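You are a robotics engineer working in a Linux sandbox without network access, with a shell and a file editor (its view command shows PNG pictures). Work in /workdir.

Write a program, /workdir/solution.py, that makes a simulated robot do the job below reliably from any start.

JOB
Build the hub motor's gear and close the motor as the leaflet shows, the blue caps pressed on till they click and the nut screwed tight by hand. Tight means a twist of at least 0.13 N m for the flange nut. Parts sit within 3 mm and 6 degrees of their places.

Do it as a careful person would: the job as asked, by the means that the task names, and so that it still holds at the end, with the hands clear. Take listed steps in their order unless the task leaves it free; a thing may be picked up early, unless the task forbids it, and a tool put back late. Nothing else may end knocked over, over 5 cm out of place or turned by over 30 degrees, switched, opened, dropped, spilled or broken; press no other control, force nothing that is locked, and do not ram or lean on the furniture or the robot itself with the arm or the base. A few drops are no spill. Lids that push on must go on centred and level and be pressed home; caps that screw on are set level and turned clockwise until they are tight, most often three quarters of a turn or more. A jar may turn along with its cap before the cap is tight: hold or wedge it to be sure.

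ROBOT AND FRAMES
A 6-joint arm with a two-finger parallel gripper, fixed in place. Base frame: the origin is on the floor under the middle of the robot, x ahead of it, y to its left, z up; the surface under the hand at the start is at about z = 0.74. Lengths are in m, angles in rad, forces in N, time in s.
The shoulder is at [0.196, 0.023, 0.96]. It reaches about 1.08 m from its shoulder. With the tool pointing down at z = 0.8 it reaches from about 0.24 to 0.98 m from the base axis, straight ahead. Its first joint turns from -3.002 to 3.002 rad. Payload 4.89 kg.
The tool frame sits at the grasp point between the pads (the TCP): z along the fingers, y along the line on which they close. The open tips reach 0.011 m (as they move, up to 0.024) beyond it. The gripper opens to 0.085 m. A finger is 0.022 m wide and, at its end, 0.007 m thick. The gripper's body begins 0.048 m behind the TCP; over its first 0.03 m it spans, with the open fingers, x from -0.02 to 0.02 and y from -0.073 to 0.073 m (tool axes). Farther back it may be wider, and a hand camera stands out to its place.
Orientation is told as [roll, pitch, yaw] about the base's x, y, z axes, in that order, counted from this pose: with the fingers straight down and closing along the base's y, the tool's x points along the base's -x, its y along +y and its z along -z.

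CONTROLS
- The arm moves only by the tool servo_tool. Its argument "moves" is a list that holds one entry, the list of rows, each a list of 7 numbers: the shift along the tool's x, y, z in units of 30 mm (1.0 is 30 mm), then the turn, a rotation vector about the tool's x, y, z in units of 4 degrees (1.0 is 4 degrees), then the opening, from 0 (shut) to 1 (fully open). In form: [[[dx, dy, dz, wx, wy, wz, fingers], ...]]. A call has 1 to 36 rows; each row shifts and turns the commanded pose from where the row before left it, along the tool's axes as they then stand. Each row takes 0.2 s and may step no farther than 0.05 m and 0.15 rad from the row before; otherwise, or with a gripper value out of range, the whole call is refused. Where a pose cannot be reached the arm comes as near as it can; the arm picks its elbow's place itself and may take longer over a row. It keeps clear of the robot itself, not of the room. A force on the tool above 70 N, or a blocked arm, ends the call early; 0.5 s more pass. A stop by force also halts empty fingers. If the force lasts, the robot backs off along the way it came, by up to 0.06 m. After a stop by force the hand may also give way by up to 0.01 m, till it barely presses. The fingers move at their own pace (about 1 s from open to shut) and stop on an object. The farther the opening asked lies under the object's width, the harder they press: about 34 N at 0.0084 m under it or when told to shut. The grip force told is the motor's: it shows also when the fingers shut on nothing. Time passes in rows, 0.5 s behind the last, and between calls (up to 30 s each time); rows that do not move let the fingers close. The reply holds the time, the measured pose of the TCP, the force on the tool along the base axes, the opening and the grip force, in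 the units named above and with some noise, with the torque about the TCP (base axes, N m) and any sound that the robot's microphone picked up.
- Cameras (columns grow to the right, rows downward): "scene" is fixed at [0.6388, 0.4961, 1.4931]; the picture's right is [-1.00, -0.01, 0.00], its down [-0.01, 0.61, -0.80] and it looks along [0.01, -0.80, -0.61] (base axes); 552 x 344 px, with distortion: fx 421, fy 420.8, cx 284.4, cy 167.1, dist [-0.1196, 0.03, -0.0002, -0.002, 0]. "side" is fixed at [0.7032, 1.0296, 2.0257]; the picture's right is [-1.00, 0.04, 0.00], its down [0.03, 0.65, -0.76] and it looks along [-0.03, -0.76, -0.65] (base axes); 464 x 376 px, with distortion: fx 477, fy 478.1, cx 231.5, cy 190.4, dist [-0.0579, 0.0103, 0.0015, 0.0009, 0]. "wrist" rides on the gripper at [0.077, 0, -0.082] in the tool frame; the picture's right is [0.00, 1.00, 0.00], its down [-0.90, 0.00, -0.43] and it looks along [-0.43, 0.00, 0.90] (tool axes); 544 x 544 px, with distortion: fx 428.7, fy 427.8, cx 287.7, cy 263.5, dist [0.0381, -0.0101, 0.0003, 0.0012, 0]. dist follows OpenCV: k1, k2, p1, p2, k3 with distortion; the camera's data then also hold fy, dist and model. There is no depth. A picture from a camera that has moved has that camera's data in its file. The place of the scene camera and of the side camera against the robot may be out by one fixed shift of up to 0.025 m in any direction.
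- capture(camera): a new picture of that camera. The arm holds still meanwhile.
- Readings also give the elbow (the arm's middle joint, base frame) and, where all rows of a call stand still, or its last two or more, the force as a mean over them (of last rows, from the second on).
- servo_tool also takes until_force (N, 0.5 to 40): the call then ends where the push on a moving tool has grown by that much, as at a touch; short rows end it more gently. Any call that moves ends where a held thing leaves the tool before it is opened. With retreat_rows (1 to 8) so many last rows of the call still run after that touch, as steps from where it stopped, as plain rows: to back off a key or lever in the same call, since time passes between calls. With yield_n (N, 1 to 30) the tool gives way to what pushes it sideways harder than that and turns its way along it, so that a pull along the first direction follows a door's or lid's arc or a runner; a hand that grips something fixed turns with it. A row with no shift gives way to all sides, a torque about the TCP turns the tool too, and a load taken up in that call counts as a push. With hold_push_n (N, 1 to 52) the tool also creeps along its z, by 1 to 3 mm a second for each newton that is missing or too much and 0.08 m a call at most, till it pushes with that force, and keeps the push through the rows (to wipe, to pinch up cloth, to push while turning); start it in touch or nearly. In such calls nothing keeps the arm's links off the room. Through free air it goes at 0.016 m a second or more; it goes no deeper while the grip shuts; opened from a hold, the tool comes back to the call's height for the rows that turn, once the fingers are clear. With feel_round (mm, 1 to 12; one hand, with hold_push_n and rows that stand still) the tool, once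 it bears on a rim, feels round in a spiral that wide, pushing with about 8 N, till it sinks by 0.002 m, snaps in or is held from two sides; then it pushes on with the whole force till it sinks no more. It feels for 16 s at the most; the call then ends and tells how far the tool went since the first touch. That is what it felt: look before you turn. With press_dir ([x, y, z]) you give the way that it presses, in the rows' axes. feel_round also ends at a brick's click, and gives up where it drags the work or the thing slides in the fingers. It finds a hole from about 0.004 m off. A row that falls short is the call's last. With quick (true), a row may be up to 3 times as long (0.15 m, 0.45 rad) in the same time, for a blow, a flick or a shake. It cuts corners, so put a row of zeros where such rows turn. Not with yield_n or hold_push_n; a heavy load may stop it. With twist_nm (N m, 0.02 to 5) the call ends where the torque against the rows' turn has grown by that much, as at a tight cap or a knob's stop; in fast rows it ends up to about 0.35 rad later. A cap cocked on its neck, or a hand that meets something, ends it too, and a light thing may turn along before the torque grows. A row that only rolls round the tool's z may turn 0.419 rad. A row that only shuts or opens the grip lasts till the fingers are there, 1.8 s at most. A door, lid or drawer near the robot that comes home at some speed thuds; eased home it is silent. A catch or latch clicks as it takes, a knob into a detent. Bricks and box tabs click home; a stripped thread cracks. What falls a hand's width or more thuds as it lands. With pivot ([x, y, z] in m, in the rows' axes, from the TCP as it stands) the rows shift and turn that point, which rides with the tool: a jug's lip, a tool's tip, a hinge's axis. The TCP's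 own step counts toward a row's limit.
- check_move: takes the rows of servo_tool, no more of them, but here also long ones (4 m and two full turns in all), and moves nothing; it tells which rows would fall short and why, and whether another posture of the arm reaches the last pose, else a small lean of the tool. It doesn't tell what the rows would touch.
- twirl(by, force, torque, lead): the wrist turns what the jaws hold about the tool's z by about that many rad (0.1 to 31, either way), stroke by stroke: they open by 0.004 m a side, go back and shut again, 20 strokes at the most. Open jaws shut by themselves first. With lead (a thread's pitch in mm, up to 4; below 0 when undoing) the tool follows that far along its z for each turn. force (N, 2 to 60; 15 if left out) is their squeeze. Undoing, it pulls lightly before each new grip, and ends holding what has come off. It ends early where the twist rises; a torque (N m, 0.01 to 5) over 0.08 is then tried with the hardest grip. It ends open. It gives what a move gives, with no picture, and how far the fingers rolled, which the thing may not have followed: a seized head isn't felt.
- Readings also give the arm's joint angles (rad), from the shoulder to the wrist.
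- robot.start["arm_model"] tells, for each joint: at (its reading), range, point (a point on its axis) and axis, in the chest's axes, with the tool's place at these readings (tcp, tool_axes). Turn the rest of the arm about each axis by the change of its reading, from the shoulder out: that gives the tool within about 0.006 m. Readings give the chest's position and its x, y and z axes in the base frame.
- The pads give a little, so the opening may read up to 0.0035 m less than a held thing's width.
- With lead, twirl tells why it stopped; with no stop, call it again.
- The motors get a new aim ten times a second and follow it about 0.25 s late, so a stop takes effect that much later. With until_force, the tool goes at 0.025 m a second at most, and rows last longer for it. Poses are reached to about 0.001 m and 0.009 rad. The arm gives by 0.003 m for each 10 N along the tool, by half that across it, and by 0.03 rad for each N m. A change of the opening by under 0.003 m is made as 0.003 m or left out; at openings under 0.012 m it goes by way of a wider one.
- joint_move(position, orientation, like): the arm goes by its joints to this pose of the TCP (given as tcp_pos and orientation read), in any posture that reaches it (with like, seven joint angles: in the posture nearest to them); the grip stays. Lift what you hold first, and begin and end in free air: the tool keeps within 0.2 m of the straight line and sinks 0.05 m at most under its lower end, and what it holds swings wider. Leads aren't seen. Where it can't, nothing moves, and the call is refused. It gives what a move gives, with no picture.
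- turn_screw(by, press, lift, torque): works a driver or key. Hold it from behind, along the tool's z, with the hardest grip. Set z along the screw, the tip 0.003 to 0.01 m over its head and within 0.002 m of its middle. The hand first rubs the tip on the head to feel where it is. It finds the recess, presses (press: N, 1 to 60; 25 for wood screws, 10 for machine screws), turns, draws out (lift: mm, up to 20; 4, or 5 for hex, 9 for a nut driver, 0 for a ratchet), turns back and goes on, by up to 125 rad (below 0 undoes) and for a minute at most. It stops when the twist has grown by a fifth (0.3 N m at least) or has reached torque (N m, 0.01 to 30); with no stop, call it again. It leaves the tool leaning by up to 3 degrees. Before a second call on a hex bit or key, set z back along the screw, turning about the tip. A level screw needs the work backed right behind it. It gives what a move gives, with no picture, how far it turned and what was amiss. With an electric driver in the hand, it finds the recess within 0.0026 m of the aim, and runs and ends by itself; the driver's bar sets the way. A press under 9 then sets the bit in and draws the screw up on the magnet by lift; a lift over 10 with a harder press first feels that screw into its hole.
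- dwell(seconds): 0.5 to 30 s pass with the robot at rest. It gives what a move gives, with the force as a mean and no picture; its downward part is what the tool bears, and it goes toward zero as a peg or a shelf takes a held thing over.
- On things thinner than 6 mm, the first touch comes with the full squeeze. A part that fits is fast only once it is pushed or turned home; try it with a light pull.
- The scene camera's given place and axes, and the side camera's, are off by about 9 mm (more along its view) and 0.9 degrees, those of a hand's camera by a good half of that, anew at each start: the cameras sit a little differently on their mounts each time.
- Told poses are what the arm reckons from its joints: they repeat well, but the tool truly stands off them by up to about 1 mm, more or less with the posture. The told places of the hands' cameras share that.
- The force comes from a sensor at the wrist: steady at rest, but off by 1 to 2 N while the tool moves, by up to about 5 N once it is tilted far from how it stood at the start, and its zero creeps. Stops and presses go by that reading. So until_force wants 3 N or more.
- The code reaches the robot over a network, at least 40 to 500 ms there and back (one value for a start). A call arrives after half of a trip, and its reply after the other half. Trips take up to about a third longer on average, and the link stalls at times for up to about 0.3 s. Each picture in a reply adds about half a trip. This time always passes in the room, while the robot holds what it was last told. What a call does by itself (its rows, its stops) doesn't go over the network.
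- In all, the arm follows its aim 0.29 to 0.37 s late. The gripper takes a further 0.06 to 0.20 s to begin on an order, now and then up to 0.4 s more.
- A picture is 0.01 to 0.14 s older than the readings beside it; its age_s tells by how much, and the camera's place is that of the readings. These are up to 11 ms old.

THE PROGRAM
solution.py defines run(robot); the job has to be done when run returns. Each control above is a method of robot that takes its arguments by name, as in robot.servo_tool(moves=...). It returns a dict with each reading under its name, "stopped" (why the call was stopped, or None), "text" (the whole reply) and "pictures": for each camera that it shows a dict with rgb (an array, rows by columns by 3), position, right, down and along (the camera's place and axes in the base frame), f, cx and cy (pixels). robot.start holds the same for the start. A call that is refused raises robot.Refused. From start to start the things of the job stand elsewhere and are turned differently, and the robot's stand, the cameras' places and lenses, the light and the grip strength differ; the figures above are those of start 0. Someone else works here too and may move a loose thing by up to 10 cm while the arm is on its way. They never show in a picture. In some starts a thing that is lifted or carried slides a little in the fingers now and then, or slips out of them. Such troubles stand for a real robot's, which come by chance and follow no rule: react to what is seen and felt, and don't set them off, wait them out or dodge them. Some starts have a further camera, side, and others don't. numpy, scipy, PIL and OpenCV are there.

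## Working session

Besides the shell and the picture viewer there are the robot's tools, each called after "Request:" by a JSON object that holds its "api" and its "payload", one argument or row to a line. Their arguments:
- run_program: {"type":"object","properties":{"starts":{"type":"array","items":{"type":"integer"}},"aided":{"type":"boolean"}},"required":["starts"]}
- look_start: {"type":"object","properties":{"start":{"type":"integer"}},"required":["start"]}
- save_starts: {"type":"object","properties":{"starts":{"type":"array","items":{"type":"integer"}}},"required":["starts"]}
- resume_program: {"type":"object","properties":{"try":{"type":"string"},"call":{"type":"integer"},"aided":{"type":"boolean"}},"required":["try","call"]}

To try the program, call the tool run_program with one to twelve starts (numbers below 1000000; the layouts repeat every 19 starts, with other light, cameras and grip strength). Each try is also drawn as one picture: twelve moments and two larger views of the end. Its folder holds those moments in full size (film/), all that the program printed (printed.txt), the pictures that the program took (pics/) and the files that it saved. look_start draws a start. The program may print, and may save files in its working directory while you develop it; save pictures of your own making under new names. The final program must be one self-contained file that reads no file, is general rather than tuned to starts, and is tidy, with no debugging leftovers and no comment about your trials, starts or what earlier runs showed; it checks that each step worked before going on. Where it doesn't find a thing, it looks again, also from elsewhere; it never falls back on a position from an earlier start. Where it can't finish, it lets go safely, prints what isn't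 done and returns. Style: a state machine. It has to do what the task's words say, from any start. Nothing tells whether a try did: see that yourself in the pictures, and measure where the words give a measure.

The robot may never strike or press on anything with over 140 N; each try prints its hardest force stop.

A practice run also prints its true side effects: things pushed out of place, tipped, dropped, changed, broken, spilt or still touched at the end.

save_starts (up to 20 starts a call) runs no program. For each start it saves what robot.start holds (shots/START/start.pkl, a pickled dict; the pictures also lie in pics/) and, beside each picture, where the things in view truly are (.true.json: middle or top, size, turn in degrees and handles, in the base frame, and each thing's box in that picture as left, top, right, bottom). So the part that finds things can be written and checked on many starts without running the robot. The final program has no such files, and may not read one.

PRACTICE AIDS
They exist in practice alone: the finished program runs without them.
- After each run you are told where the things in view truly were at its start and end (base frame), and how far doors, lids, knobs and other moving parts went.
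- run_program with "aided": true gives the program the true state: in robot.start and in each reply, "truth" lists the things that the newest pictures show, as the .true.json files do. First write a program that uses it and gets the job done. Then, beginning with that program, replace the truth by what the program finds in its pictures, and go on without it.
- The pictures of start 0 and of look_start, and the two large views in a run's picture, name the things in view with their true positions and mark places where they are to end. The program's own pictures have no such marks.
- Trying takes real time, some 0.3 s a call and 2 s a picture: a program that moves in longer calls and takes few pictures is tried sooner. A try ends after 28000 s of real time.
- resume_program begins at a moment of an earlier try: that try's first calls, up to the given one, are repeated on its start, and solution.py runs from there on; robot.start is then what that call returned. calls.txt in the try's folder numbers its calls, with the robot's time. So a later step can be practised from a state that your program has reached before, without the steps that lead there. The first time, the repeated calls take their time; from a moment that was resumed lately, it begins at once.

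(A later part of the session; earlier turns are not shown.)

```bash
cd /workdir && ls && wc -l src/*.py && cat build.sh && cat src/a_base.py
```

```text
build.sh
data.py
dev_collect.py
dev_home.py
dev_reach.py
dev_tip.py
ed1.py
ed2.py
lay.py
lib0.py
lib1.py
m1.py
m2.py
m3.py
m4.py
m5.py
mont.py
pics
runs
shots
show.py
sol_collect.py
sol_v1_dev.py
solution.py
src
src_v1
start0
t1.py
t10.py
t11.py
t12.py
t13.py
t14.py
t15.py
t16.py
t2.py
t20.py
t21.py
t3.py
t4.py
t5.py
t6.py
t7.py
t8.py
t9.py
tl.py
v
x1.npy
x2.npy
  285 src/a_base.py
  256 src/b_parts.py
  152 src/c_arm.py
  171 src/d_bench.py
  546 src/e_job.py
 1410 total
#!/bin/sh
cd /workdir
if [ "$1" = final ]; then cat src/[a-e]_*.py | grep -v '# DEV$' > solution.py; else cat src/[a-e]_*.py $1 > solution.py; fi
python3 -c "import ast;ast.parse(open('solution.py').read())" && wc -l solution.py
"""Builds the hub motor's planetary gear and closes the motor.

The order is the leaflet's: carrier, sun, three planets, three caps, ring, cover,
spacer, nut. The hand camera is calibrated on the motor's twelve winding dots.
Lengths are in metres, angles in radians, heights count from the bench top.
"""
import functools
import heapq
import itertools
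import math
from collections import Counter
from dataclasses import dataclass, field

import cv2
import numpy as np
from scipy import ndimage, optimize
from scipy.spatial.transform import Rotation

TAU = 2 * math.pi

# The robot.
NOMINAL_BENCH = 0.74
FULL_OPENING = 0.085
AIM_STEP = 0.001
FINGERS_DOWN = np.diag([-1.0, 1.0, -1.0])
FIRST_AXIS = np.array([0.06, 0.0])
SHOULDER_HEIGHT = 0.96
ARM_FOLDED = 0.165
ARM_LENGTH = 0.80
WRIST_TO_TCP = 0.242
WRIST_ASIDE = 0.133
WRIST_AHEAD = 0.1
FINGER_HALF_WIDTH = 0.011
CAMERA_IN_TOOL = np.array([0.077, 0.0, -0.082])
CAMERA_LEAN = math.radians(25.5)

# The motor on its stand.
PLATE_HALF = 0.085
PLATE_TOP = 0.016
BOLT_RADIUS = 0.1054
FLOOR = 0.0658
DOT_CIRCLE = 0.036
DOT_RADIUS = 0.0037
RIM_TOP = 0.0748
AXLE_RADIUS = 0.006
AXLE_TOP = 0.149
PIN_CIRCLE = 0.030
PIN_TOP = 0.0948
MOTOR_OUTLINE = ((0.077, RIM_TOP), (0.061, 0.104), (0.018, 0.122), (0.012, AXLE_TOP))   # radius, top

# The leaflet.
LEAFLET_WIDTH = 0.42
LEAFLET_TOP = 0.267
LEAFLET_LEAN = 0.135
LEAFLET_DEPTH = 0.195


def unit(angle):
    return np.array([math.cos(angle), math.sin(angle)])


def wrap(angle, period=TAU):
    return (angle + period / 2) % period - period / 2


def bearing(vector):
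    return math.atan2(vector[1], vector[0])


def distance(a, b):
    """Between two places, as seen from above."""
    return math.hypot(a[0] - b[0], a[1] - b[1])


def at_height(xy, z):
    return np.array([xy[0], xy[1], z], float)


def attitude(yaw, pitch=0.0, roll=0.0):
    """The tool's axes in the base frame; a negative pitch points the fingers ahead."""
    return Rotation.from_euler("xyz", [roll, pitch, yaw]).as_matrix() @ FINGERS_DOWN


def tip_length(opening):
    """How far the fingertips reach beyond the TCP."""
    return float(np.interp(opening, [0, 0.012, 0.021, 0.038, 0.059, 0.085],
                           [0.0242, 0.0246, 0.0244, 0.023, 0.0193, 0.011]))


def finger_sections(opening):
    """Cross-sections of a finger in the tool frame: z, inner y, outer y and half the width."""
    half = opening / 2
    knuckle = 0.063 + 0.12 * opening
    above_tip = np.array([0.0, 0.017, 0.020, 0.038, 0.046, 0.056, 0.086, 0.100])
    inner = [half, half, half, half, half, 0.6 * half, 0.0, 0.0]
    outer = [*(half + np.array([0.0075, 0.0075, 0.015, 0.019, 0.031, 0.034])), knuckle, knuckle]
    width = [0.011, 0.011, 0.011, 0.0135, 0.0195, 0.0195, 0.0195, 0.0195]
    return np.c_[tip_length(opening) - above_tip, inner, outer, width]


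# ---------------------------------------------------------------- pictures

class View:
    """A picture with its camera; `mount` corrects the told place and axes of the camera."""

    def __init__(self, picture, mount=(0.0,) * 6):
        self.picture = picture
        self.rgb = picture["rgb"]
        told = np.array([picture[key] for key in ("right", "down", "along")], float)
        self.origin = np.array(picture["position"], float) + np.array(mount[:3]) @ told
        self.axes = Rotation.from_rotvec(mount[3:]).as_matrix() @ told
        self.focal = np.array([picture["f"], picture.get("fy", picture["f"])], float)
        self.middle = np.array([picture["cx"], picture["cy"]], float)
        self.lens = np.array(picture.get("dist", np.zeros(5)), float)
        self.clear = np.ones(self.rgb.shape[:2], np.uint8)

    def project(self, points):
        local = (np.asarray(points, float) - self.origin) @ self.axes.T
        depth = np.maximum(local[..., 2], 1e-3)
        x, y = np.clip(local[..., 0] / depth, -1.3, 1.3), np.clip(local[..., 1] / depth, -1.3, 1.3)
        k1, k2, p1, p2, k3 = self.lens
        r2 = x * x + y * y
        gain = 1 + r2 * (k1 + r2 * (k2 + r2 * k3))
        bent = np.stack([x * gain + 2 * p1 * x * y + p2 * (r2 + 2 * x * x),
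                         y * gain + 2 * p2 * x * y + p1 * (r2 + 2 * y * y)], -1)
        return bent * self.focal + self.middle

    def rays(self, pixels):
        flat = (np.asarray(pixels, float).reshape(-1, 1, 2) - self.middle) / self.focal
        flat = cv2.undistortPoints(flat, np.eye(3), self.lens).reshape(-1, 2)
        return np.c_[flat, np.ones(len(flat))] @ self.axes

    def on_plane(self, pixels, z):
        rays = self.rays(pixels)
        return (self.origin + rays * ((z - self.origin[2]) / rays[:, 2:]))[:, :2]

    def hide(self, corners):
        """Leaves out what lies behind the convex body with these corners."""
        hull = cv2.convexHull(np.round(self.project(corners)).astype(np.int32))
        cv2.fillConvexPoly(self.clear, hull, 0)

    def sample(self, points):
        """Colours at a 2-d array of points, and which of the points are in plain view."""
        pixels = self.project(points).astype(np.float32)
        colours = cv2.remap(self.rgb.astype(np.float32), pixels, None, cv2.INTER_LINEAR,
                            borderMode=cv2.BORDER_REPLICATE)
        return colours, cv2.remap(self.clear, pixels, None, cv2.INTER_NEAREST) > 0

    def plan(self, centre, z, half, cell):
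        """The level plane at height z, seen from above: colours, seen cells and their places."""
        steps = np.arange(-round(half / cell), round(half / cell) + 1) * cell
        x, y = np.meshgrid(centre[0] + steps, centre[1] + steps)
        points = np.dstack([x, y, np.full_like(x, z)])
        return (*self.sample(points), points[..., :2])

    def around(self, centre, z, radii, count=180):
        """Colours on level circles, one row for each radius, and the angles of the columns."""
        angles = np.arange(count) * TAU / count
        a, r = np.meshgrid(angles, radii)
        points = np.dstack([centre[0] + r * np.cos(a), centre[1] + r * np.sin(a), np.full_like(a, z)])
        return (*self.sample(points), angles)


def chroma(colours):
    """Colours without their brightness; the darkest ones fade to neutral."""
    return (colours + 6) / (colours.sum(-1, keepdims=True) + 18)


def redness(colours):
    c = chroma(colours)
    return c[..., 0] - c[..., 2]


def correlate(image, kernel):
    return cv2.filter2D(image.astype(np.float32), -1, kernel.astype(np.float32),
                        borderType=cv2.BORDER_CONSTANT)


def polar_cells(half, cell):
    steps = np.arange(-round(half / cell), round(half / cell) + 1) * cell
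    x, y = np.meshgrid(steps, steps)
    return np.hypot(x, y), np.arctan2(y, x)


def harmonic(values, angles, order):
    """Phase of the peaks, and strength, of a pattern that repeats `order` times in a turn."""
    wave = np.mean((values - values.mean()) * np.exp(1j * order * angles))
    return np.angle(wave) / order, abs(wave)


def largest_patch(mask):
    labels, count = ndimage.label(mask)
    return labels == 1 + np.argmax(np.bincount(labels.ravel())[1:]) if count else mask > 0


def find_mat(view):
    """Middle of the largest even, dull blue-green patch in front of the robot, or None."""
    cell = 0.005
    colours, seen, places = view.plan((0.6, 0.0), NOMINAL_BENCH, 1.0, cell)
    c = chroma(cv2.GaussianBlur(colours, (0, 0), 1.0))
    near = seen & (np.linalg.norm(places, axis=-1) < 1.2) & (places[..., 0] > 0.05)
    if not near.any():
        return None
    dull = near & (colours[..., 2] < 0.75 * np.percentile(colours[near], 98))
    bands = [dull & (abs(c[..., 1] - c[..., 0] - cool) < 0.016) for cool in np.arange(0.025, 0.11, 0.008)]
    mat = max((largest_patch(ndimage.binary_opening(band, np.ones((3, 3)))) for band in bands), key=np.sum)
    if mat.sum() * cell ** 2 < 0.05:
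        return None
    return np.array(cv2.minAreaRect(places[mat].astype(np.float32))[0])


def find_dot_circle(view, near, bench, half):
    """Middle and turn of the circle of twelve orange dots on the motor's floor."""
    cell = 0.001
    colours, seen, places = view.plan(near, bench + FLOOR, half, cell)
    radius, angle = polar_cells(0.045, cell)
    band = np.exp(-0.5 * ((radius - DOT_CIRCLE) / 0.0025) ** 2)
    band /= band.sum()
    red = redness(colours) * seen
    wave = correlate(red, band * np.cos(12 * angle)) + 1j * correlate(red, band * np.sin(12 * angle))
    best = np.unravel_index(np.argmax(abs(wave)), wave.shape)
    return (places[best], np.angle(wave[best]) / 12) if abs(wave[best]) > 0.03 else None


def dot_places(centre, z, turn):
    angles = turn + np.arange(12) * TAU / 12
    return np.c_[centre[0] + DOT_CIRCLE * np.cos(angles), centre[1] + DOT_CIRCLE * np.sin(angles),
                 np.full(12, z)]


def measure_dots(view, centre, z, turn):
    """Numbers and pixels of the dots that show whole."""
    numbers, pixels = [], []
    cell = 0.00025
    for number, place in enumerate(dot_places(centre, z, turn)):
        colours, seen, places = view.plan(place, z, 0.0075, cell)
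        red = cv2.GaussianBlur(redness(colours), (0, 0), 1.5)
        low, high = np.percentile(red, [30, 93])
        if not seen.all() or high - low < 0.1:
            continue
        cells = places[largest_patch(red > (low + high) / 2)]
        spread = 2 * np.sqrt(np.linalg.eigvalsh(np.cov(cells.T))) / DOT_RADIUS
        if 0.8 < spread[0] and spread[1] < 1.25 and spread[0] > 0.88 * spread[1]:
            numbers.append(number)
            pixels.append(view.project(at_height(cells.mean(0), z)))
    return np.array(numbers, int), np.array(pixels).reshape(-1, 2)


def calibrate(pictures, centre, bench, turn):
    """Fits the motor's place and the camera's mount; gives (x, y, z, turn), mount and misfit."""
    sightings = []
    for picture in pictures:
        view = View(picture)
        circle = find_dot_circle(view, centre, bench, 0.08)
        if circle:
            numbers, pixels = measure_dots(view, circle[0], bench + FLOOR,
                                           turn + wrap(circle[1] - turn, TAU / 12))
            if len(numbers) >= 5:
                sightings.append((picture, numbers, pixels))
    if len(sightings) < 6:
        return None

    def misfit(x):
        dots = dot_places(x[:2], x[2], x[3])
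        errors = [(View(picture, x[4:]).project(dots[numbers]) - pixels).ravel()
                  for picture, numbers, pixels in sightings]
        return np.concatenate(errors + [x[4:7] / 0.02, x[7:] / 0.03])

    fit = optimize.least_squares(misfit, np.r_[centre, bench + FLOOR, turn, np.zeros(6)],
                                 loss="soft_l1", f_scale=0.4, x_scale=0.01)
    return fit.x[:4], fit.x[4:], float(np.sqrt(np.mean(fit.fun ** 2)))


def find_notches(view, centre, bench):
    """Direction of one of the rim's three notches, and of one side of the stand's plate."""
    colours, _, angles = view.around(centre, bench + RIM_TOP, np.linspace(0.048, 0.056, 5), 720)
    light = colours.sum(-1).mean(0)
    dark = light < (np.percentile(light, 8) + np.percentile(light, 35)) / 2
    notch, _ = harmonic(dark.astype(float), angles, 3)
    colours, _, angles = view.around(centre, bench + PLATE_TOP, [BOLT_RADIUS], 720)
    light = colours.sum(-1)[0]
    sides = notch + np.arange(3) * TAU / 3
    bolts = [np.median(np.interp(side + TAU / 8 + np.arange(4) * TAU / 4, angles, light, period=TAU))
             for side in sides]
    return notch, sides[int(np.argmax(bolts))]
```

```bash
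cd /workdir && cat src/b_parts.py
```

```text
# ---------------------------------------------------------------- the parts

def circle(radius, z, wall=0.0):
    """Edge points of a level circle: x, y, z, direction of the normal, depth of the wall below."""
    angles = np.linspace(0, TAU, int(np.clip(radius * 5000, 24, 120)), endpoint=False)
    return np.array([[*(radius * unit(angle)), z, angle, wall] for angle in angles])


def straight(start, end, z, count, wall=0.0):
    normal = bearing(np.subtract(end, start)) - TAU / 4
    return np.array([[*point, z, normal, wall] for point in np.linspace(start, end, count)])


def turned(edges, turn):
    c, s = unit(turn)
    return np.c_[edges[:, :2] @ np.array([[c, s], [-s, c]]), edges[:, 2:] + [0, turn, 0]]


def repeated(times, *edges):
    return np.vstack([turned(np.vstack(edges), k * TAU / times) for k in range(times)])


def is_red(colour):
    return colour[0] > 1.9 * max(colour[1], colour[2])


def is_blue(colour):
    return colour[2] > 1.45 * colour[1] and colour[2] > 2.0 * colour[0]


def is_brass(colour):
    return colour[0] > 2.6 * colour[2] and 0.5 < colour[1] / colour[0] < 0.9


def is_grey(colour):
    return colour.max() < 1.7 * colour.min()


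def outshines(bright, dark, factor):
    return bright.sum() > factor * dark.sum()


def even_tones(colours):
    return np.sqrt(colours + 4)


def blue_tones(colours):
    c = chroma(colours)
    return np.repeat(20 * np.clip(c[..., 2:] - c[..., :2].max(-1, keepdims=True), 0.02, 0.2), 3, -1)


@dataclass(frozen=True, eq=False)
class Kind:
    """A kind of part: its size, how it looks from above and how the fingers take it."""
    name: str
    radius: float
    height: float
    face: float             # height of the face that shows best
    edges: np.ndarray
    coloured: callable      # judges a function that gives the colour at a radius of that face
    clear: float            # the least score of a clear match
    width: float            # between the fingers
    tips: float             # height of the fingertips above the part's foot
    tones: callable = even_tones    # what its edges are looked for in
    period: float = 0.0     # the turn after which the outline repeats; 0 if it is round
    holds: tuple = ((0.0, 0.0),)    # where the fingers may take it: ahead of its middle, to the left
    pitch: float = 0.0      # lean of the tool that keeps the hand off the axle
    body: tuple = ()        # of a part that may tip over: radius, bottom and top of each of its cylinders
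    bores: tuple = ()       # ... radius and height of each mouth of its bore


CARRIER = Kind(
    "planet carrier", radius=0.051, height=0.029, face=0.009,
    edges=np.vstack([circle(0.0063, 0.009),
                     repeated(3, straight((0.016, -0.01), (0.049, -0.01), 0.009, 14, 0.008),
                              straight((0.05, -0.008), (0.05, 0.008), 0.009, 7, 0.008),
                              straight((0.049, 0.01), (0.016, 0.01), 0.009, 14, 0.008),
                              circle(0.0039, 0.027) + [PIN_CIRCLE, 0, 0, 0, 0])]),
    coloured=lambda at: is_grey(at(0.011)),
    clear=0.38, width=0.020, tips=0.003, period=TAU / 3, holds=((0.0275, 0.0),))
SUN = Kind(
    "sun gear", radius=0.0135, height=0.022, face=0.022,
    edges=np.vstack([circle(0.0061, 0.022), circle(0.0099, 0.022)]),
    coloured=lambda at: is_brass(at(0.008)),
    clear=0.5, width=0.0196, tips=0.0135,
    body=((0.0127, 0.0, 0.012), (0.0099, 0.012, 0.022)), bores=((0.0061, 0.0), (0.0061, 0.022)))
PLANET = Kind(
    "planet gear", radius=0.0185, height=0.012, face=0.012,
    edges=np.vstack([circle(0.004, 0.012), circle(0.0062, 0.012), circle(0.0092, 0.012)]),
    coloured=lambda at: at(0.0076)[0] > 1.3 * at(0.0076)[1] and outshines(at(0.0135), at(0.0076), 1.5),
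    clear=0.6, width=0.034, tips=0.003,
    body=((0.0178, 0.0, 0.012),), bores=((0.0062, 0.0), (0.0062, 0.012)))
CAP = Kind(
    "pin cap", radius=0.0075, height=0.0105, face=0.0105,
    edges=circle(0.0073, 0.0105, 0.0105),
    coloured=lambda at: is_blue(at(0.004)),
    clear=0.5, width=0.0147, tips=0.003, tones=blue_tones,
    body=((0.0074, 0.0, 0.0105),), bores=((0.004, 0.0),))
RING = Kind(
    "ring gear", radius=0.056, height=0.013, face=0.013,
    edges=circle(0.0561, 0.013),
    coloured=lambda at: is_grey(at(0.052)) and outshines(at(0.052), at(0.046), 1.2),
    clear=0.55, width=0.0092, tips=0.002, holds=((0.0, 0.05135), (0.0, -0.05135)), pitch=0.35)
COVER = Kind(
    "motor cover", radius=0.061, height=0.045, face=0.027,
    edges=np.vstack([circle(0.0399, 0.027), circle(0.0435, 0.027), circle(0.006, 0.045), circle(0.0142, 0.045)]),
    coloured=lambda at: outshines(at(0.0417), at(0.034), 1.6) and outshines(at(0.0417), at(0.05), 1.6),
    clear=0.6, width=0.0357, tips=0.031)
SPACER = Kind(
    "axle spacer", radius=0.011, height=0.012, face=0.012,
    edges=np.vstack([circle(0.0061, 0.012), circle(0.011, 0.012, 0.012)]),
    coloured=lambda at: is_red(at(0.0075)) and is_red(at(0.0098)),
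    clear=0.55, width=0.022, tips=0.003,
    body=((0.011, 0.0, 0.012),), bores=((0.0061, 0.0), (0.0061, 0.012)))
NUT = Kind(
    "flange nut", radius=0.012, height=0.014, face=0.014,
    edges=np.vstack([circle(0.006, 0.014), repeated(6, straight((0.0095, -0.0045), (0.0095, 0.0045), 0.014, 8))]),
    coloured=lambda at: is_grey(at(0.0078)) and outshines(at(0.0078), at(0.003), 1.6),
    clear=0.7, width=0.019, tips=0.005, period=TAU / 6,
    body=((0.012, 0.0, 0.003), (0.0103, 0.003, 0.014)), bores=((0.006, 0.0), (0.006, 0.014)))


@dataclass(eq=False)
class Sighting:
    kind: Kind
    place: np.ndarray       # the middle of the part's foot
    turn: float             # of a tipped part: the direction in which its top points
    score: float
    tilt: float = 0.0       # from upright

    @property
    def axis(self):
        return np.array([*(math.sin(self.tilt) * unit(self.turn)), math.cos(self.tilt)])

    @property
    def middle(self):
        return self.place + self.axis * self.kind.height / 2

    @property
    def half_height(self):
        return self.kind.height / 2 * abs(math.cos(self.tilt)) + self.kind.radius * math.sin(self.tilt)

    @property
    def upside_down(self):
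        return self.tilt > 0.75 * math.pi


def edge_field(view, kind, centre, half, cell, shaded=False):
    """Edges in the plane of a part's face: the angle is twice the normal's, the size is 0 to 1."""
    face = centre + [0, 0, kind.face]
    colours, seen, places = view.plan(centre, face[2], half, cell)
    pixel = np.linalg.norm(view.origin - face) / view.focal[0]
    blur = max((1.3 if shaded else 0.9) * pixel / cell, 0.6)
    down, right = np.gradient(cv2.GaussianBlur(kind.tones(colours), (0, 0), blur), axis=(0, 1))
    slopes = (right + 1j * down) * blur
    faint = 0.08 if shaded else 0.36
    return (slopes ** 2).sum(-1) / ((abs(slopes) ** 2).sum(-1) + faint) * seen, seen, places


def outline(kind, turn, camera):
    """The edges that a camera sees, moved along its rays into the plane of the part's face."""
    edges = turned(kind.edges, turn)
    facing = np.cos(edges[:, 3] - bearing(camera)) > 0
    z = (edges[:, 2] - facing * edges[:, 4])[:, None]
    return edges[:, :2] + (kind.face - z) / (camera[2] - z) * (camera[:2] - edges[:, :2]), edges[:, 3]


def fit_part(view, kind, near, reach, turn=None, swing=0.1, shaded=False):
    """The best match of a part's outline within `reach` of a place, at that place's height."""
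    cell = 0.0005 if kind.radius > 0.03 else 0.00025
    edges, seen, places = edge_field(view, kind, near, kind.radius + reach + 0.012, cell, shaded)
    least_seen = 0.3 if shaded else 0.7

    def scores(shifts, angle):
        points, normals = outline(kind, angle, view.origin - near - [*shifts.mean(0), 0])
        cells = ((near[:2] + shifts[:, None] + points - places[0, 0]) / cell).T[::-1]
        agreement = (ndimage.map_coordinates(edges, cells, order=1).T * np.exp(-2j * normals)).real.mean(1)
        return agreement / np.maximum(ndimage.map_coordinates(seen, cells, float, order=1).mean(0), least_seen)

    if not kind.period:
        turn, swing = 0.0, 0.0
    elif turn is None:
        turn, swing = 0.0, kind.period / 2
    shift, count = np.zeros(2), 2 * math.ceil(reach / (2.5 * cell)) + 1
    turn_count = 2 * math.ceil(swing * kind.radius / (4 * cell)) + 1
    for _ in range(3):
        steps = np.linspace(-reach, reach, count)
        shifts = shift + np.stack(np.meshgrid(steps, steps), -1).reshape(-1, 2)
        angles = turn + np.linspace(-swing, swing, turn_count)
        table = np.array([scores(shifts, angle) for angle in angles])
        i, j = np.unravel_index(np.argmax(table), table.shape)
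        shift, turn = shifts[j], angles[i]
        reach, swing = 2 * reach / (count - 1), 2 * swing / max(turn_count - 1, 1)
        count, turn_count = 7, min(turn_count, 7)
    return Sighting(kind, near + [*shift, 0], float(turn), float(table[i, j]))


def has_its_colours(view, sighting):
    def colour_at(radius):
        colours, seen, _ = view.around(sighting.place, sighting.place[2] + sighting.kind.face, [radius], 48)
        return np.median(colours[seen], 0) + 1 if seen.any() else np.full(3, np.nan)

    return bool(sighting.kind.coloured(colour_at))


def find_parts(view, kind, centre, half):
    """All parts of a kind that stand at the height of `centre` and within `half` of it."""
    cell = 0.0015 if kind.radius > 0.03 else 0.001
    edges, _, places = edge_field(view, kind, centre, half + kind.radius, cell)
    size = round(kind.radius / cell) + 1
    turns = np.arange(0, kind.period, 2 * cell / kind.radius) if kind.period else [0.0]
    scores = []
    for turn in turns:
        points = turned(kind.edges[kind.edges[:, 2] == kind.face], turn)
        columns, rows = np.round(points[:, :2] / cell).astype(int).T + size
        kernel = np.zeros((2 * size + 1, 2 * size + 1), complex)
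        np.add.at(kernel, (rows, columns), np.exp(2j * points[:, 3]) / len(points))
        scores.append(correlate(edges.real, kernel.real) + correlate(edges.imag, kernel.imag))
    best, which = np.max(scores, 0), np.argmax(scores, 0)
    peaks = (best == ndimage.maximum_filter(best, size)) & (best > 0.35 * kind.clear)
    rough = [Sighting(kind, at_height(place, centre[2]), turns[k], score)
             for place, k, score in zip(places[peaks], which[peaks], best[peaks])]
    rough = sorted((s for s in rough if has_its_colours(view, s)), key=lambda s: -s.score)
    found = []
    for guess in rough[:8]:
        part = fit_part(view, kind, guess.place, 0.003, guess.turn)
        if (part.score > kind.clear and has_its_colours(view, part)
                and all(distance(part.place, other.place) > 1.7 * kind.radius for other in found)):
            found.append(part)
    return found


def find_leaflet(view, motor, across):
    """The left and right ends of the leaflet's foot, widened by what may be out of view, or None."""
    cell = 0.002
    depth, side = np.meshgrid(np.arange(0.1, 0.5, cell), np.arange(-0.42, 0.42, cell))
    places = motor[:2] + depth[..., None] * unit(across) + side[..., None] * unit(across + TAU / 4)
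    colours, seen = view.sample(np.dstack([places, np.full_like(depth, motor[2])]))
    white = cv2.GaussianBlur(colours, (0, 0), 1.0).min(-1)
    if seen.sum() < 5000:
        return None
    paper = seen & (white > 0.75 * np.percentile(white[seen], 93))
    sheet = largest_patch(ndimage.binary_closing(paper))
    if sheet.sum() * cell ** 2 < 0.005:
        return None
    hull = cv2.convexHull(places[sheet].astype(np.float32))
    corners = cv2.approxPolyDP(hull, 0.004, True)[:, 0].astype(float)
    sides = [(a, b) for a, b in zip(corners, np.roll(corners, -1, 0))
             if (b - a) @ unit(across - TAU / 4) > 0.8 * distance(a, b) > 0.12]
    if not sides:
        return None
    left, right = max(sides, key=lambda ends: distance(*ends))
    along = (right - left) * max(LEAFLET_WIDTH / distance(left, right), 1.0)
    return right - along, left + along
```

```bash
cd /workdir && cat src/c_arm.py src/d_bench.py
```

```text
# ---------------------------------------------------------------- the arm

@dataclass(frozen=True, eq=False)
class Pose:
    position: np.ndarray
    yaw: float
    pitch: float = 0.0

    @property
    def axes(self):
        return attitude(self.yaw, self.pitch)

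    def shifted(self, shift):
        return Pose(self.position + shift, self.yaw, self.pitch)

    def at(self, z):
        return Pose(at_height(self.position, z), self.yaw, self.pitch)

    def towards(self, other, share):
        return Pose(self.position + share * (other.position - self.position),
                    self.yaw + share * (other.yaw - self.yaw), self.pitch + share * (other.pitch - self.pitch))

    @property
    def wrist(self):
        """Its place, how far out its first joint lies, and the direction of the arm's plane."""
        wrist = self.position - WRIST_TO_TCP * self.axes[:, 2]
        out = math.sqrt(max(distance(wrist, FIRST_AXIS) ** 2 - WRIST_ASIDE ** 2, 0.0))
        return wrist, out - WRIST_AHEAD, outwards(wrist) - math.atan2(WRIST_ASIDE, out)

    @property
    def reachable(self):
        wrist, out, plane = self.wrist
        return (out > 0.08 and ARM_FOLDED < math.hypot(out, wrist[2] - SHOULDER_HEIGHT) < ARM_LENGTH
                and abs(self.yaw - plane) < 2.8)


def outwards(place):
    """The direction away from the robot's first axis."""
    return bearing(place[:2] - FIRST_AXIS)


def nearest_yaw(yaw, period, place):
    """Of the yaws that differ by whole periods, the one that keeps the camera on the robot's side."""
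    return outwards(place) + wrap(yaw - outwards(place), period)


class Arm:
    """Straight moves in the base frame, and the hand camera."""

    def __init__(self, robot):
        self.robot = robot
        self.reading = robot.start
        self.asked_opening = min(robot.start["gripper_width"], FULL_OPENING)
        self.mount = np.zeros(6)
        self.clicked = False        # since this was last cleared
        camera = View(robot.start["pictures"]["wrist"])
        self.camera_axes = camera.axes @ self.axes
        self.camera_place = (camera.origin - self.position) @ self.axes

    @property
    def position(self):
        return np.array(self.reading["tcp_pos"], float)

    @property
    def axes(self):
        roll, pitch, yaw = self.reading["orientation"]
        return attitude(yaw, pitch, roll)

    @property
    def pose(self):
        """With the yaw unwrapped as the wrist joint has it."""
        joints, (_, pitch, yaw) = self.reading["joint angles"], self.reading["orientation"]
        rough = joints[0] - joints[6]
        return Pose(self.position, rough + wrap(yaw - rough), pitch)

    @property
    def opening(self):
        return self.reading["gripper_width"]

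    def row(self, shift=(0, 0, 0), turn=(0, 0, 0)):
        return [float(v) for v in (*np.divide(shift, 0.03), *np.divide(turn, math.radians(4)),
                                   self.asked_opening / FULL_OPENING)]

    def send(self, rows, **options):
        """Runs the rows; true if nothing stopped them."""
        for first in range(0, len(rows), 36):
            self.reading = self.robot.servo_tool(moves=[rows[first:first + 36]], **options)
            self.clicked |= "snap" in self.reading["text"]
            if self.reading["stopped"]:
                return False
        return True

    def rest(self, count=2, **options):
        return self.send([self.row()] * count, **options)

    def set_opening(self, opening):
        self.asked_opening = float(np.clip(opening, 0.0, FULL_OPENING))
        return self.rest(3)

    def rows_to(self, goal, shares):
        """Rows along the straight line to a pose, each of them this share of the way."""
        start, shift = self.pose, goal.position - self.position
        first = np.array([start.yaw, start.pitch, self.reading["orientation"][0]])
        last = np.array([goal.yaw, goal.pitch, 0.0])
        rows, axes = [], self.axes
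        for share, done in zip(shares, np.cumsum(shares)):
            following = attitude(*(first + (last - first) * done))
            rows.append(self.row(axes.T @ shift * share, Rotation.from_matrix(axes.T @ following).as_rotvec()))
            axes = following
        return rows

    def can_reach(self, goal):
        """Whether the arm gets down to this pose from above without meeting itself."""
        down = self.row(goal.axes.T @ [0, 0, -0.03])
        rows = self.rows_to(goal.shifted([0, 0, 0.06]), np.full(7, 1 / 7)) + [down] * 2
        short = self.robot.check_move(moves=[rows]).get("would fall short") or ""
        return not {"7", "8", "9"} & set(short.partition("(")[0])

    def move(self, goal, step=0.035, **options):
        """A straight line that starts and ends gently; true if nothing stopped it."""
        start = self.pose
        count = max(np.linalg.norm(goal.position - start.position) / step,
                    math.hypot(goal.yaw - start.yaw, goal.pitch - start.pitch) / 0.125)
        pace = np.ones(max(1, math.ceil(count)))
        if len(pace) > 2:
            pace = np.r_[0.4, pace, 0.4]
        return self.send(self.rows_to(goal, pace / pace.sum()) + [self.row()] * 2, **options)

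    def lower(self, goal, force):
        """Goes to the goal by feel; true if something was touched on the way."""
        return not self.move(goal, step=0.005, until_force=force)

    def sink(self, depth, force, aside=(0.0, 0.0)):
        """Goes down by feel, and aside by whole steps of the arm's aim; true if something was touched."""
        shift = self.axes.T @ [*(AIM_STEP * np.round(np.divide(aside, AIM_STEP))), -depth]
        count = max(math.ceil(abs(depth) / 0.005), 1)
        return not self.send([self.row(shift / count)] * count + [self.row()] * 2, until_force=force)

    def look(self):
        """A picture from the hand, without the fingers; it also knows where the tool stood."""
        picture = self.robot.capture(camera="wrist")["pictures"]["wrist"]
        told, view = View(picture), View(picture, self.mount)
        view.tool_axes = told.axes.T @ self.camera_axes
        view.tool_place = told.origin - view.tool_axes @ self.camera_place
        sections = finger_sections(self.opening)[:6]
        for side in (-1, 1):
            for piece in zip(sections, sections[1:]):
                corners = [[x, side * y, z] for z, *ys, half in piece for y in ys for x in (-half, half)]
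                view.hide(view.tool_place + corners @ view.tool_axes.T)
        return view


# ---------------------------------------------------------------- the bench

@functools.lru_cache(64)
def hand_shape(opening):
    """The fingers, the gripper's body and the camera as balls in the tool frame: x, y, z, radius."""
    sections = finger_sections(opening)[::-1]
    balls = [[0.085, 0, -0.097, 0.035], [0, 0, -0.125, 0.045], [0, 0, -0.18, 0.05]]
    for z in np.linspace(sections[0, 0], sections[-1, 0], 21):
        inner, outer, half = (np.interp(z, sections[:, 0], sections[:, k]) for k in (1, 2, 3))
        balls += [[x, side * y, z, 0] for side in (-1, 1)
                  for y in (inner, (inner + outer) / 2, outer) for x in np.linspace(-half, half, 5)]
    return np.array(balls)


def camera_pose(point, height, yaw, lean=0.26):
    """A pose from which the camera, `height` above a point, sees it `lean` off straight down."""
    for pitch in np.arange(0, -0.75, -0.05):
        camera = at_height(point[:2] - unit(yaw) * height * math.tan(lean - pitch), point[2] + height)
        pose = Pose(camera - attitude(yaw, pitch) @ CAMERA_IN_TOOL, yaw, pitch)
        if pose.reachable:
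            return pose
    return None


@dataclass
class Grip:
    pose: Pose
    opening: float
    room: float             # between the hand and what stands near
    width: float            # between the fingers once they have closed
    plain: bool = True      # the part can go on the motor as it is held
    righting: bool = False  # leaning the tool will turn a tipped part towards upright


@dataclass
class Bench:
    """What stands where. The motor's place is on the bench top, below its axle."""
    motor: np.ndarray
    across: float           # over the bench, away from the robot
    notch: float
    leaflet: tuple = None
    parts: list = field(default_factory=list)

    @property
    def top(self):
        return self.motor[2]

    def place(self, depth, left):
        """A place on the bench top, told from the motor."""
        return self.motor + [*(depth * unit(self.across) + left * unit(self.across + TAU / 4)), 0]

    def leaflet_frame(self):
        left, right = self.leaflet
        along = bearing(right - left)
        return (left + right) / 2, unit(along), unit(along + TAU / 4), distance(left, right) / 2

    def gaps(self, points, without=None):
        """How far points are from the nearest thing that stands on the bench."""
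        z = points[..., 2] - self.top

        def gap(aside, above):
            return np.hypot(np.maximum(aside, 0), np.maximum(above, 0)) + np.minimum(np.maximum(aside, above), 0)

        def from_axis(place):
            return np.hypot(points[..., 0] - place[0], points[..., 1] - place[1])

        plate = abs((points - self.motor)[..., :2] @ np.c_[unit(self.across), unit(self.across + TAU / 4)])
        gaps = [gap(gap(plate[..., 0] - PLATE_HALF, plate[..., 1] - PLATE_HALF), z - PLATE_TOP - 0.004)]
        gaps += [gap(from_axis(self.motor) - radius, z - top) for radius, top in MOTOR_OUTLINE]
        gaps += [gap(from_axis(part.middle) - part.kind.radius, points[..., 2] - part.middle[2] - part.half_height)
                 for part in self.parts if part is not without]
        if self.leaflet:
            middle, along, back, half = self.leaflet_frame()
            depth = (points[..., :2] - middle) @ back
            before = (z * LEAFLET_LEAN - depth * LEAFLET_TOP) / math.hypot(LEAFLET_LEAN, LEAFLET_TOP)
            gaps.append(gap(abs((points[..., :2] - middle) @ along) - half, np.maximum(before, z - LEAFLET_TOP)))
        return np.min(gaps, 0)

    def room(self, pose, shape, without=None):
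        """The least gap between a hand of this shape, with the wrist behind it, and those things."""
        wrist, _, plane = pose.wrist
        joint = wrist - [*(WRIST_AHEAD * unit(plane)), 0]
        forearm = joint - [*(WRIST_ASIDE * unit(plane + TAU / 4)), 0]
        points = np.vstack([pose.position + shape[:, :3] @ pose.axes.T, wrist, joint, forearm])
        return float(np.min(self.gaps(points, without) - np.r_[shape[:, 3], 0.06, 0.06, 0.06]))

    def hide_fixtures(self, view):
        for radius, top in MOTOR_OUTLINE:
            view.hide(self.motor + np.vstack([circle(radius, z)[:, :3] for z in (PLATE_TOP, top)]))
        if self.leaflet:
            back = self.leaflet_frame()[2]
            view.hide([[*(end + depth * back), self.top + z] for end in self.leaflet
                       for depth, z in ((0, 0), (LEAFLET_LEAN, LEAFLET_TOP), (LEAFLET_DEPTH, 0))])

    def take_note(self, view, wanted):
        """Brings the list of loose parts up to date; `wanted` counts the loose parts of each kind."""
        self.hide_fixtures(view)
        centre = at_height(view.on_plane([view.middle * [1, 0.8]], self.top)[0], self.top)
        half = min(0.65 * np.linalg.norm(view.origin - centre), 0.33)
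        for kind, count in wanted.items():
            found = [part for part in find_parts(view, kind, centre, half) if self.may_lie_at(part)]
            found.sort(key=lambda part: -part.score)
            others = [part for part in self.parts if part.kind is not kind]
            elsewhere = [part for part in self.parts if part.kind is kind
                         and all(distance(part.place, new.place) > 0.012 for new in found)
                         and not self.in_plain_view(view, part, centre, half)]
            self.parts = others + (found + elsewhere)[:count]

    def may_lie_at(self, part):
        return distance(part.place, FIRST_AXIS) < 1.15 and distance(part.place, self.motor) < 0.72

    @staticmethod
    def in_plain_view(view, part, centre, half):
        _, seen, _ = view.around(part.place, part.place[2] + part.kind.face, [part.kind.radius + 0.005], 24)
        return seen.all() and distance(part.place, centre) < 0.7 * half

    def ways_to_hold(self, part):
        """Yaw, place of upright fingertips, width between them, and the best pitch if it serves well."""
        kind = part.kind
        all_round = nearest_yaw(self.across, TAU / 4, part.place) + np.arange(-26, 27) * TAU / 48
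        if not part.tilt:
            stride = kind.period / (2 if kind is NUT else 1)
            yaws = nearest_yaw(part.turn, stride, part.place) + stride * np.arange(-6, 7) if stride else all_round
            return [(yaw, part.place + [*(forward * unit(yaw) + left * unit(yaw + TAU / 4)), kind.tips],
                     kind.width, kind.pitch) for yaw in yaws for forward, left in kind.holds]
        tips = at_height(part.middle, max(part.middle[2] - min(part.half_height, 0.008), self.top) + 0.002)
        girth = 2 * kind.body[0][0]
        if part.upside_down:
            return [(yaw, tips, girth, -0.45) for yaw in all_round]
        from_top = nearest_yaw(part.turn + math.pi, TAU, part.place)
        return [(from_top, tips + 0.003 * part.axis, girth, 0.0)] + [
            (from_top + k * TAU / 4, tips, kind.height if k % 2 else girth, None) for k in (-3, -2, -1, 1, 2, 3)]

    def grips(self, part, avoid=()):
        """The ways to take a part that are within reach, the best one first."""
        queue, order = [], itertools.count()
        for (yaw, tips, width, best), pitch, shift, margin in itertools.product(
                self.ways_to_hold(part), sorted({part.kind.pitch, 0.3, 0.15, 0.0, -0.15, -0.3, -0.45, -0.6}),
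                (0, -0.004, 0.004, -0.007, 0.007), (0.013, 0.008)):
            from_low_corner = FINGER_HALF_WIDTH * math.cos(pitch) + np.sign(pitch) * shift
            if from_low_corner * math.tan(abs(pitch)) > 0.0042 or from_low_corner < 0.0035:
                continue
            plain = not part.tilt and pitch == best and not shift
            righting = part.tilt > 0 and best is not None and pitch <= best
            cost = (5 * (not plain and not righting) + 3 * abs(pitch - (best or 0.0)) + 250 * abs(shift)
                    + (margin < 0.01) + abs(yaw - outwards(tips)) + 6 * sum(abs(yaw - old) < 0.3 for old in avoid))
            opening = max(width, 0.022 * (part.kind is NUT)) + margin
            heapq.heappush(queue, (cost, next(order), (yaw, pitch, tips, shift), Grip(None, opening, 0, width, plain, righting)))
        while queue:
            cost, number, (yaw, pitch, tips, shift), grip = entry = heapq.heappop(queue)
            if grip.pose:
                yield grip
                continue
            tips = tips + [*(shift * unit(yaw)), FINGER_HALF_WIDTH * abs(math.sin(pitch))]
            grip.pose = Pose(tips - tip_length(grip.width) * attitude(yaw, pitch)[:, 2], yaw, pitch)
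            if grip.pose.reachable:
                shape = hand_shape(grip.opening) + [0, 0, tip_length(grip.width) - tip_length(grip.opening), 0]
                grip.room = self.room(grip.pose, shape, part)
                cost += np.interp(grip.room, [-0.05, 0, 0.002, 0.005, 0.012], [200, 16, 8, 2.5, 0])
                heapq.heappush(queue, (cost, *entry[1:]))

    def free_places(self, part, near):
        """Places on the robot's side of the motor; those with room all round and close to `near` first."""
        places = np.array([self.place(depth, left) for depth in np.arange(-0.14, 0.03, 0.02)
                           for left in np.arange(-0.36, 0.37, 0.02)])
        room = np.minimum(self.gaps(places, part) - part.kind.radius, 0.05)
        out = np.linalg.norm(places[:, :2] - FIRST_AXIS, axis=1)
        far = np.linalg.norm((places - near)[:, :2], axis=1) + 5 * abs(out - out.clip(0.4, 0.78))
        return places[np.argsort(0.05 * far - room)]
```

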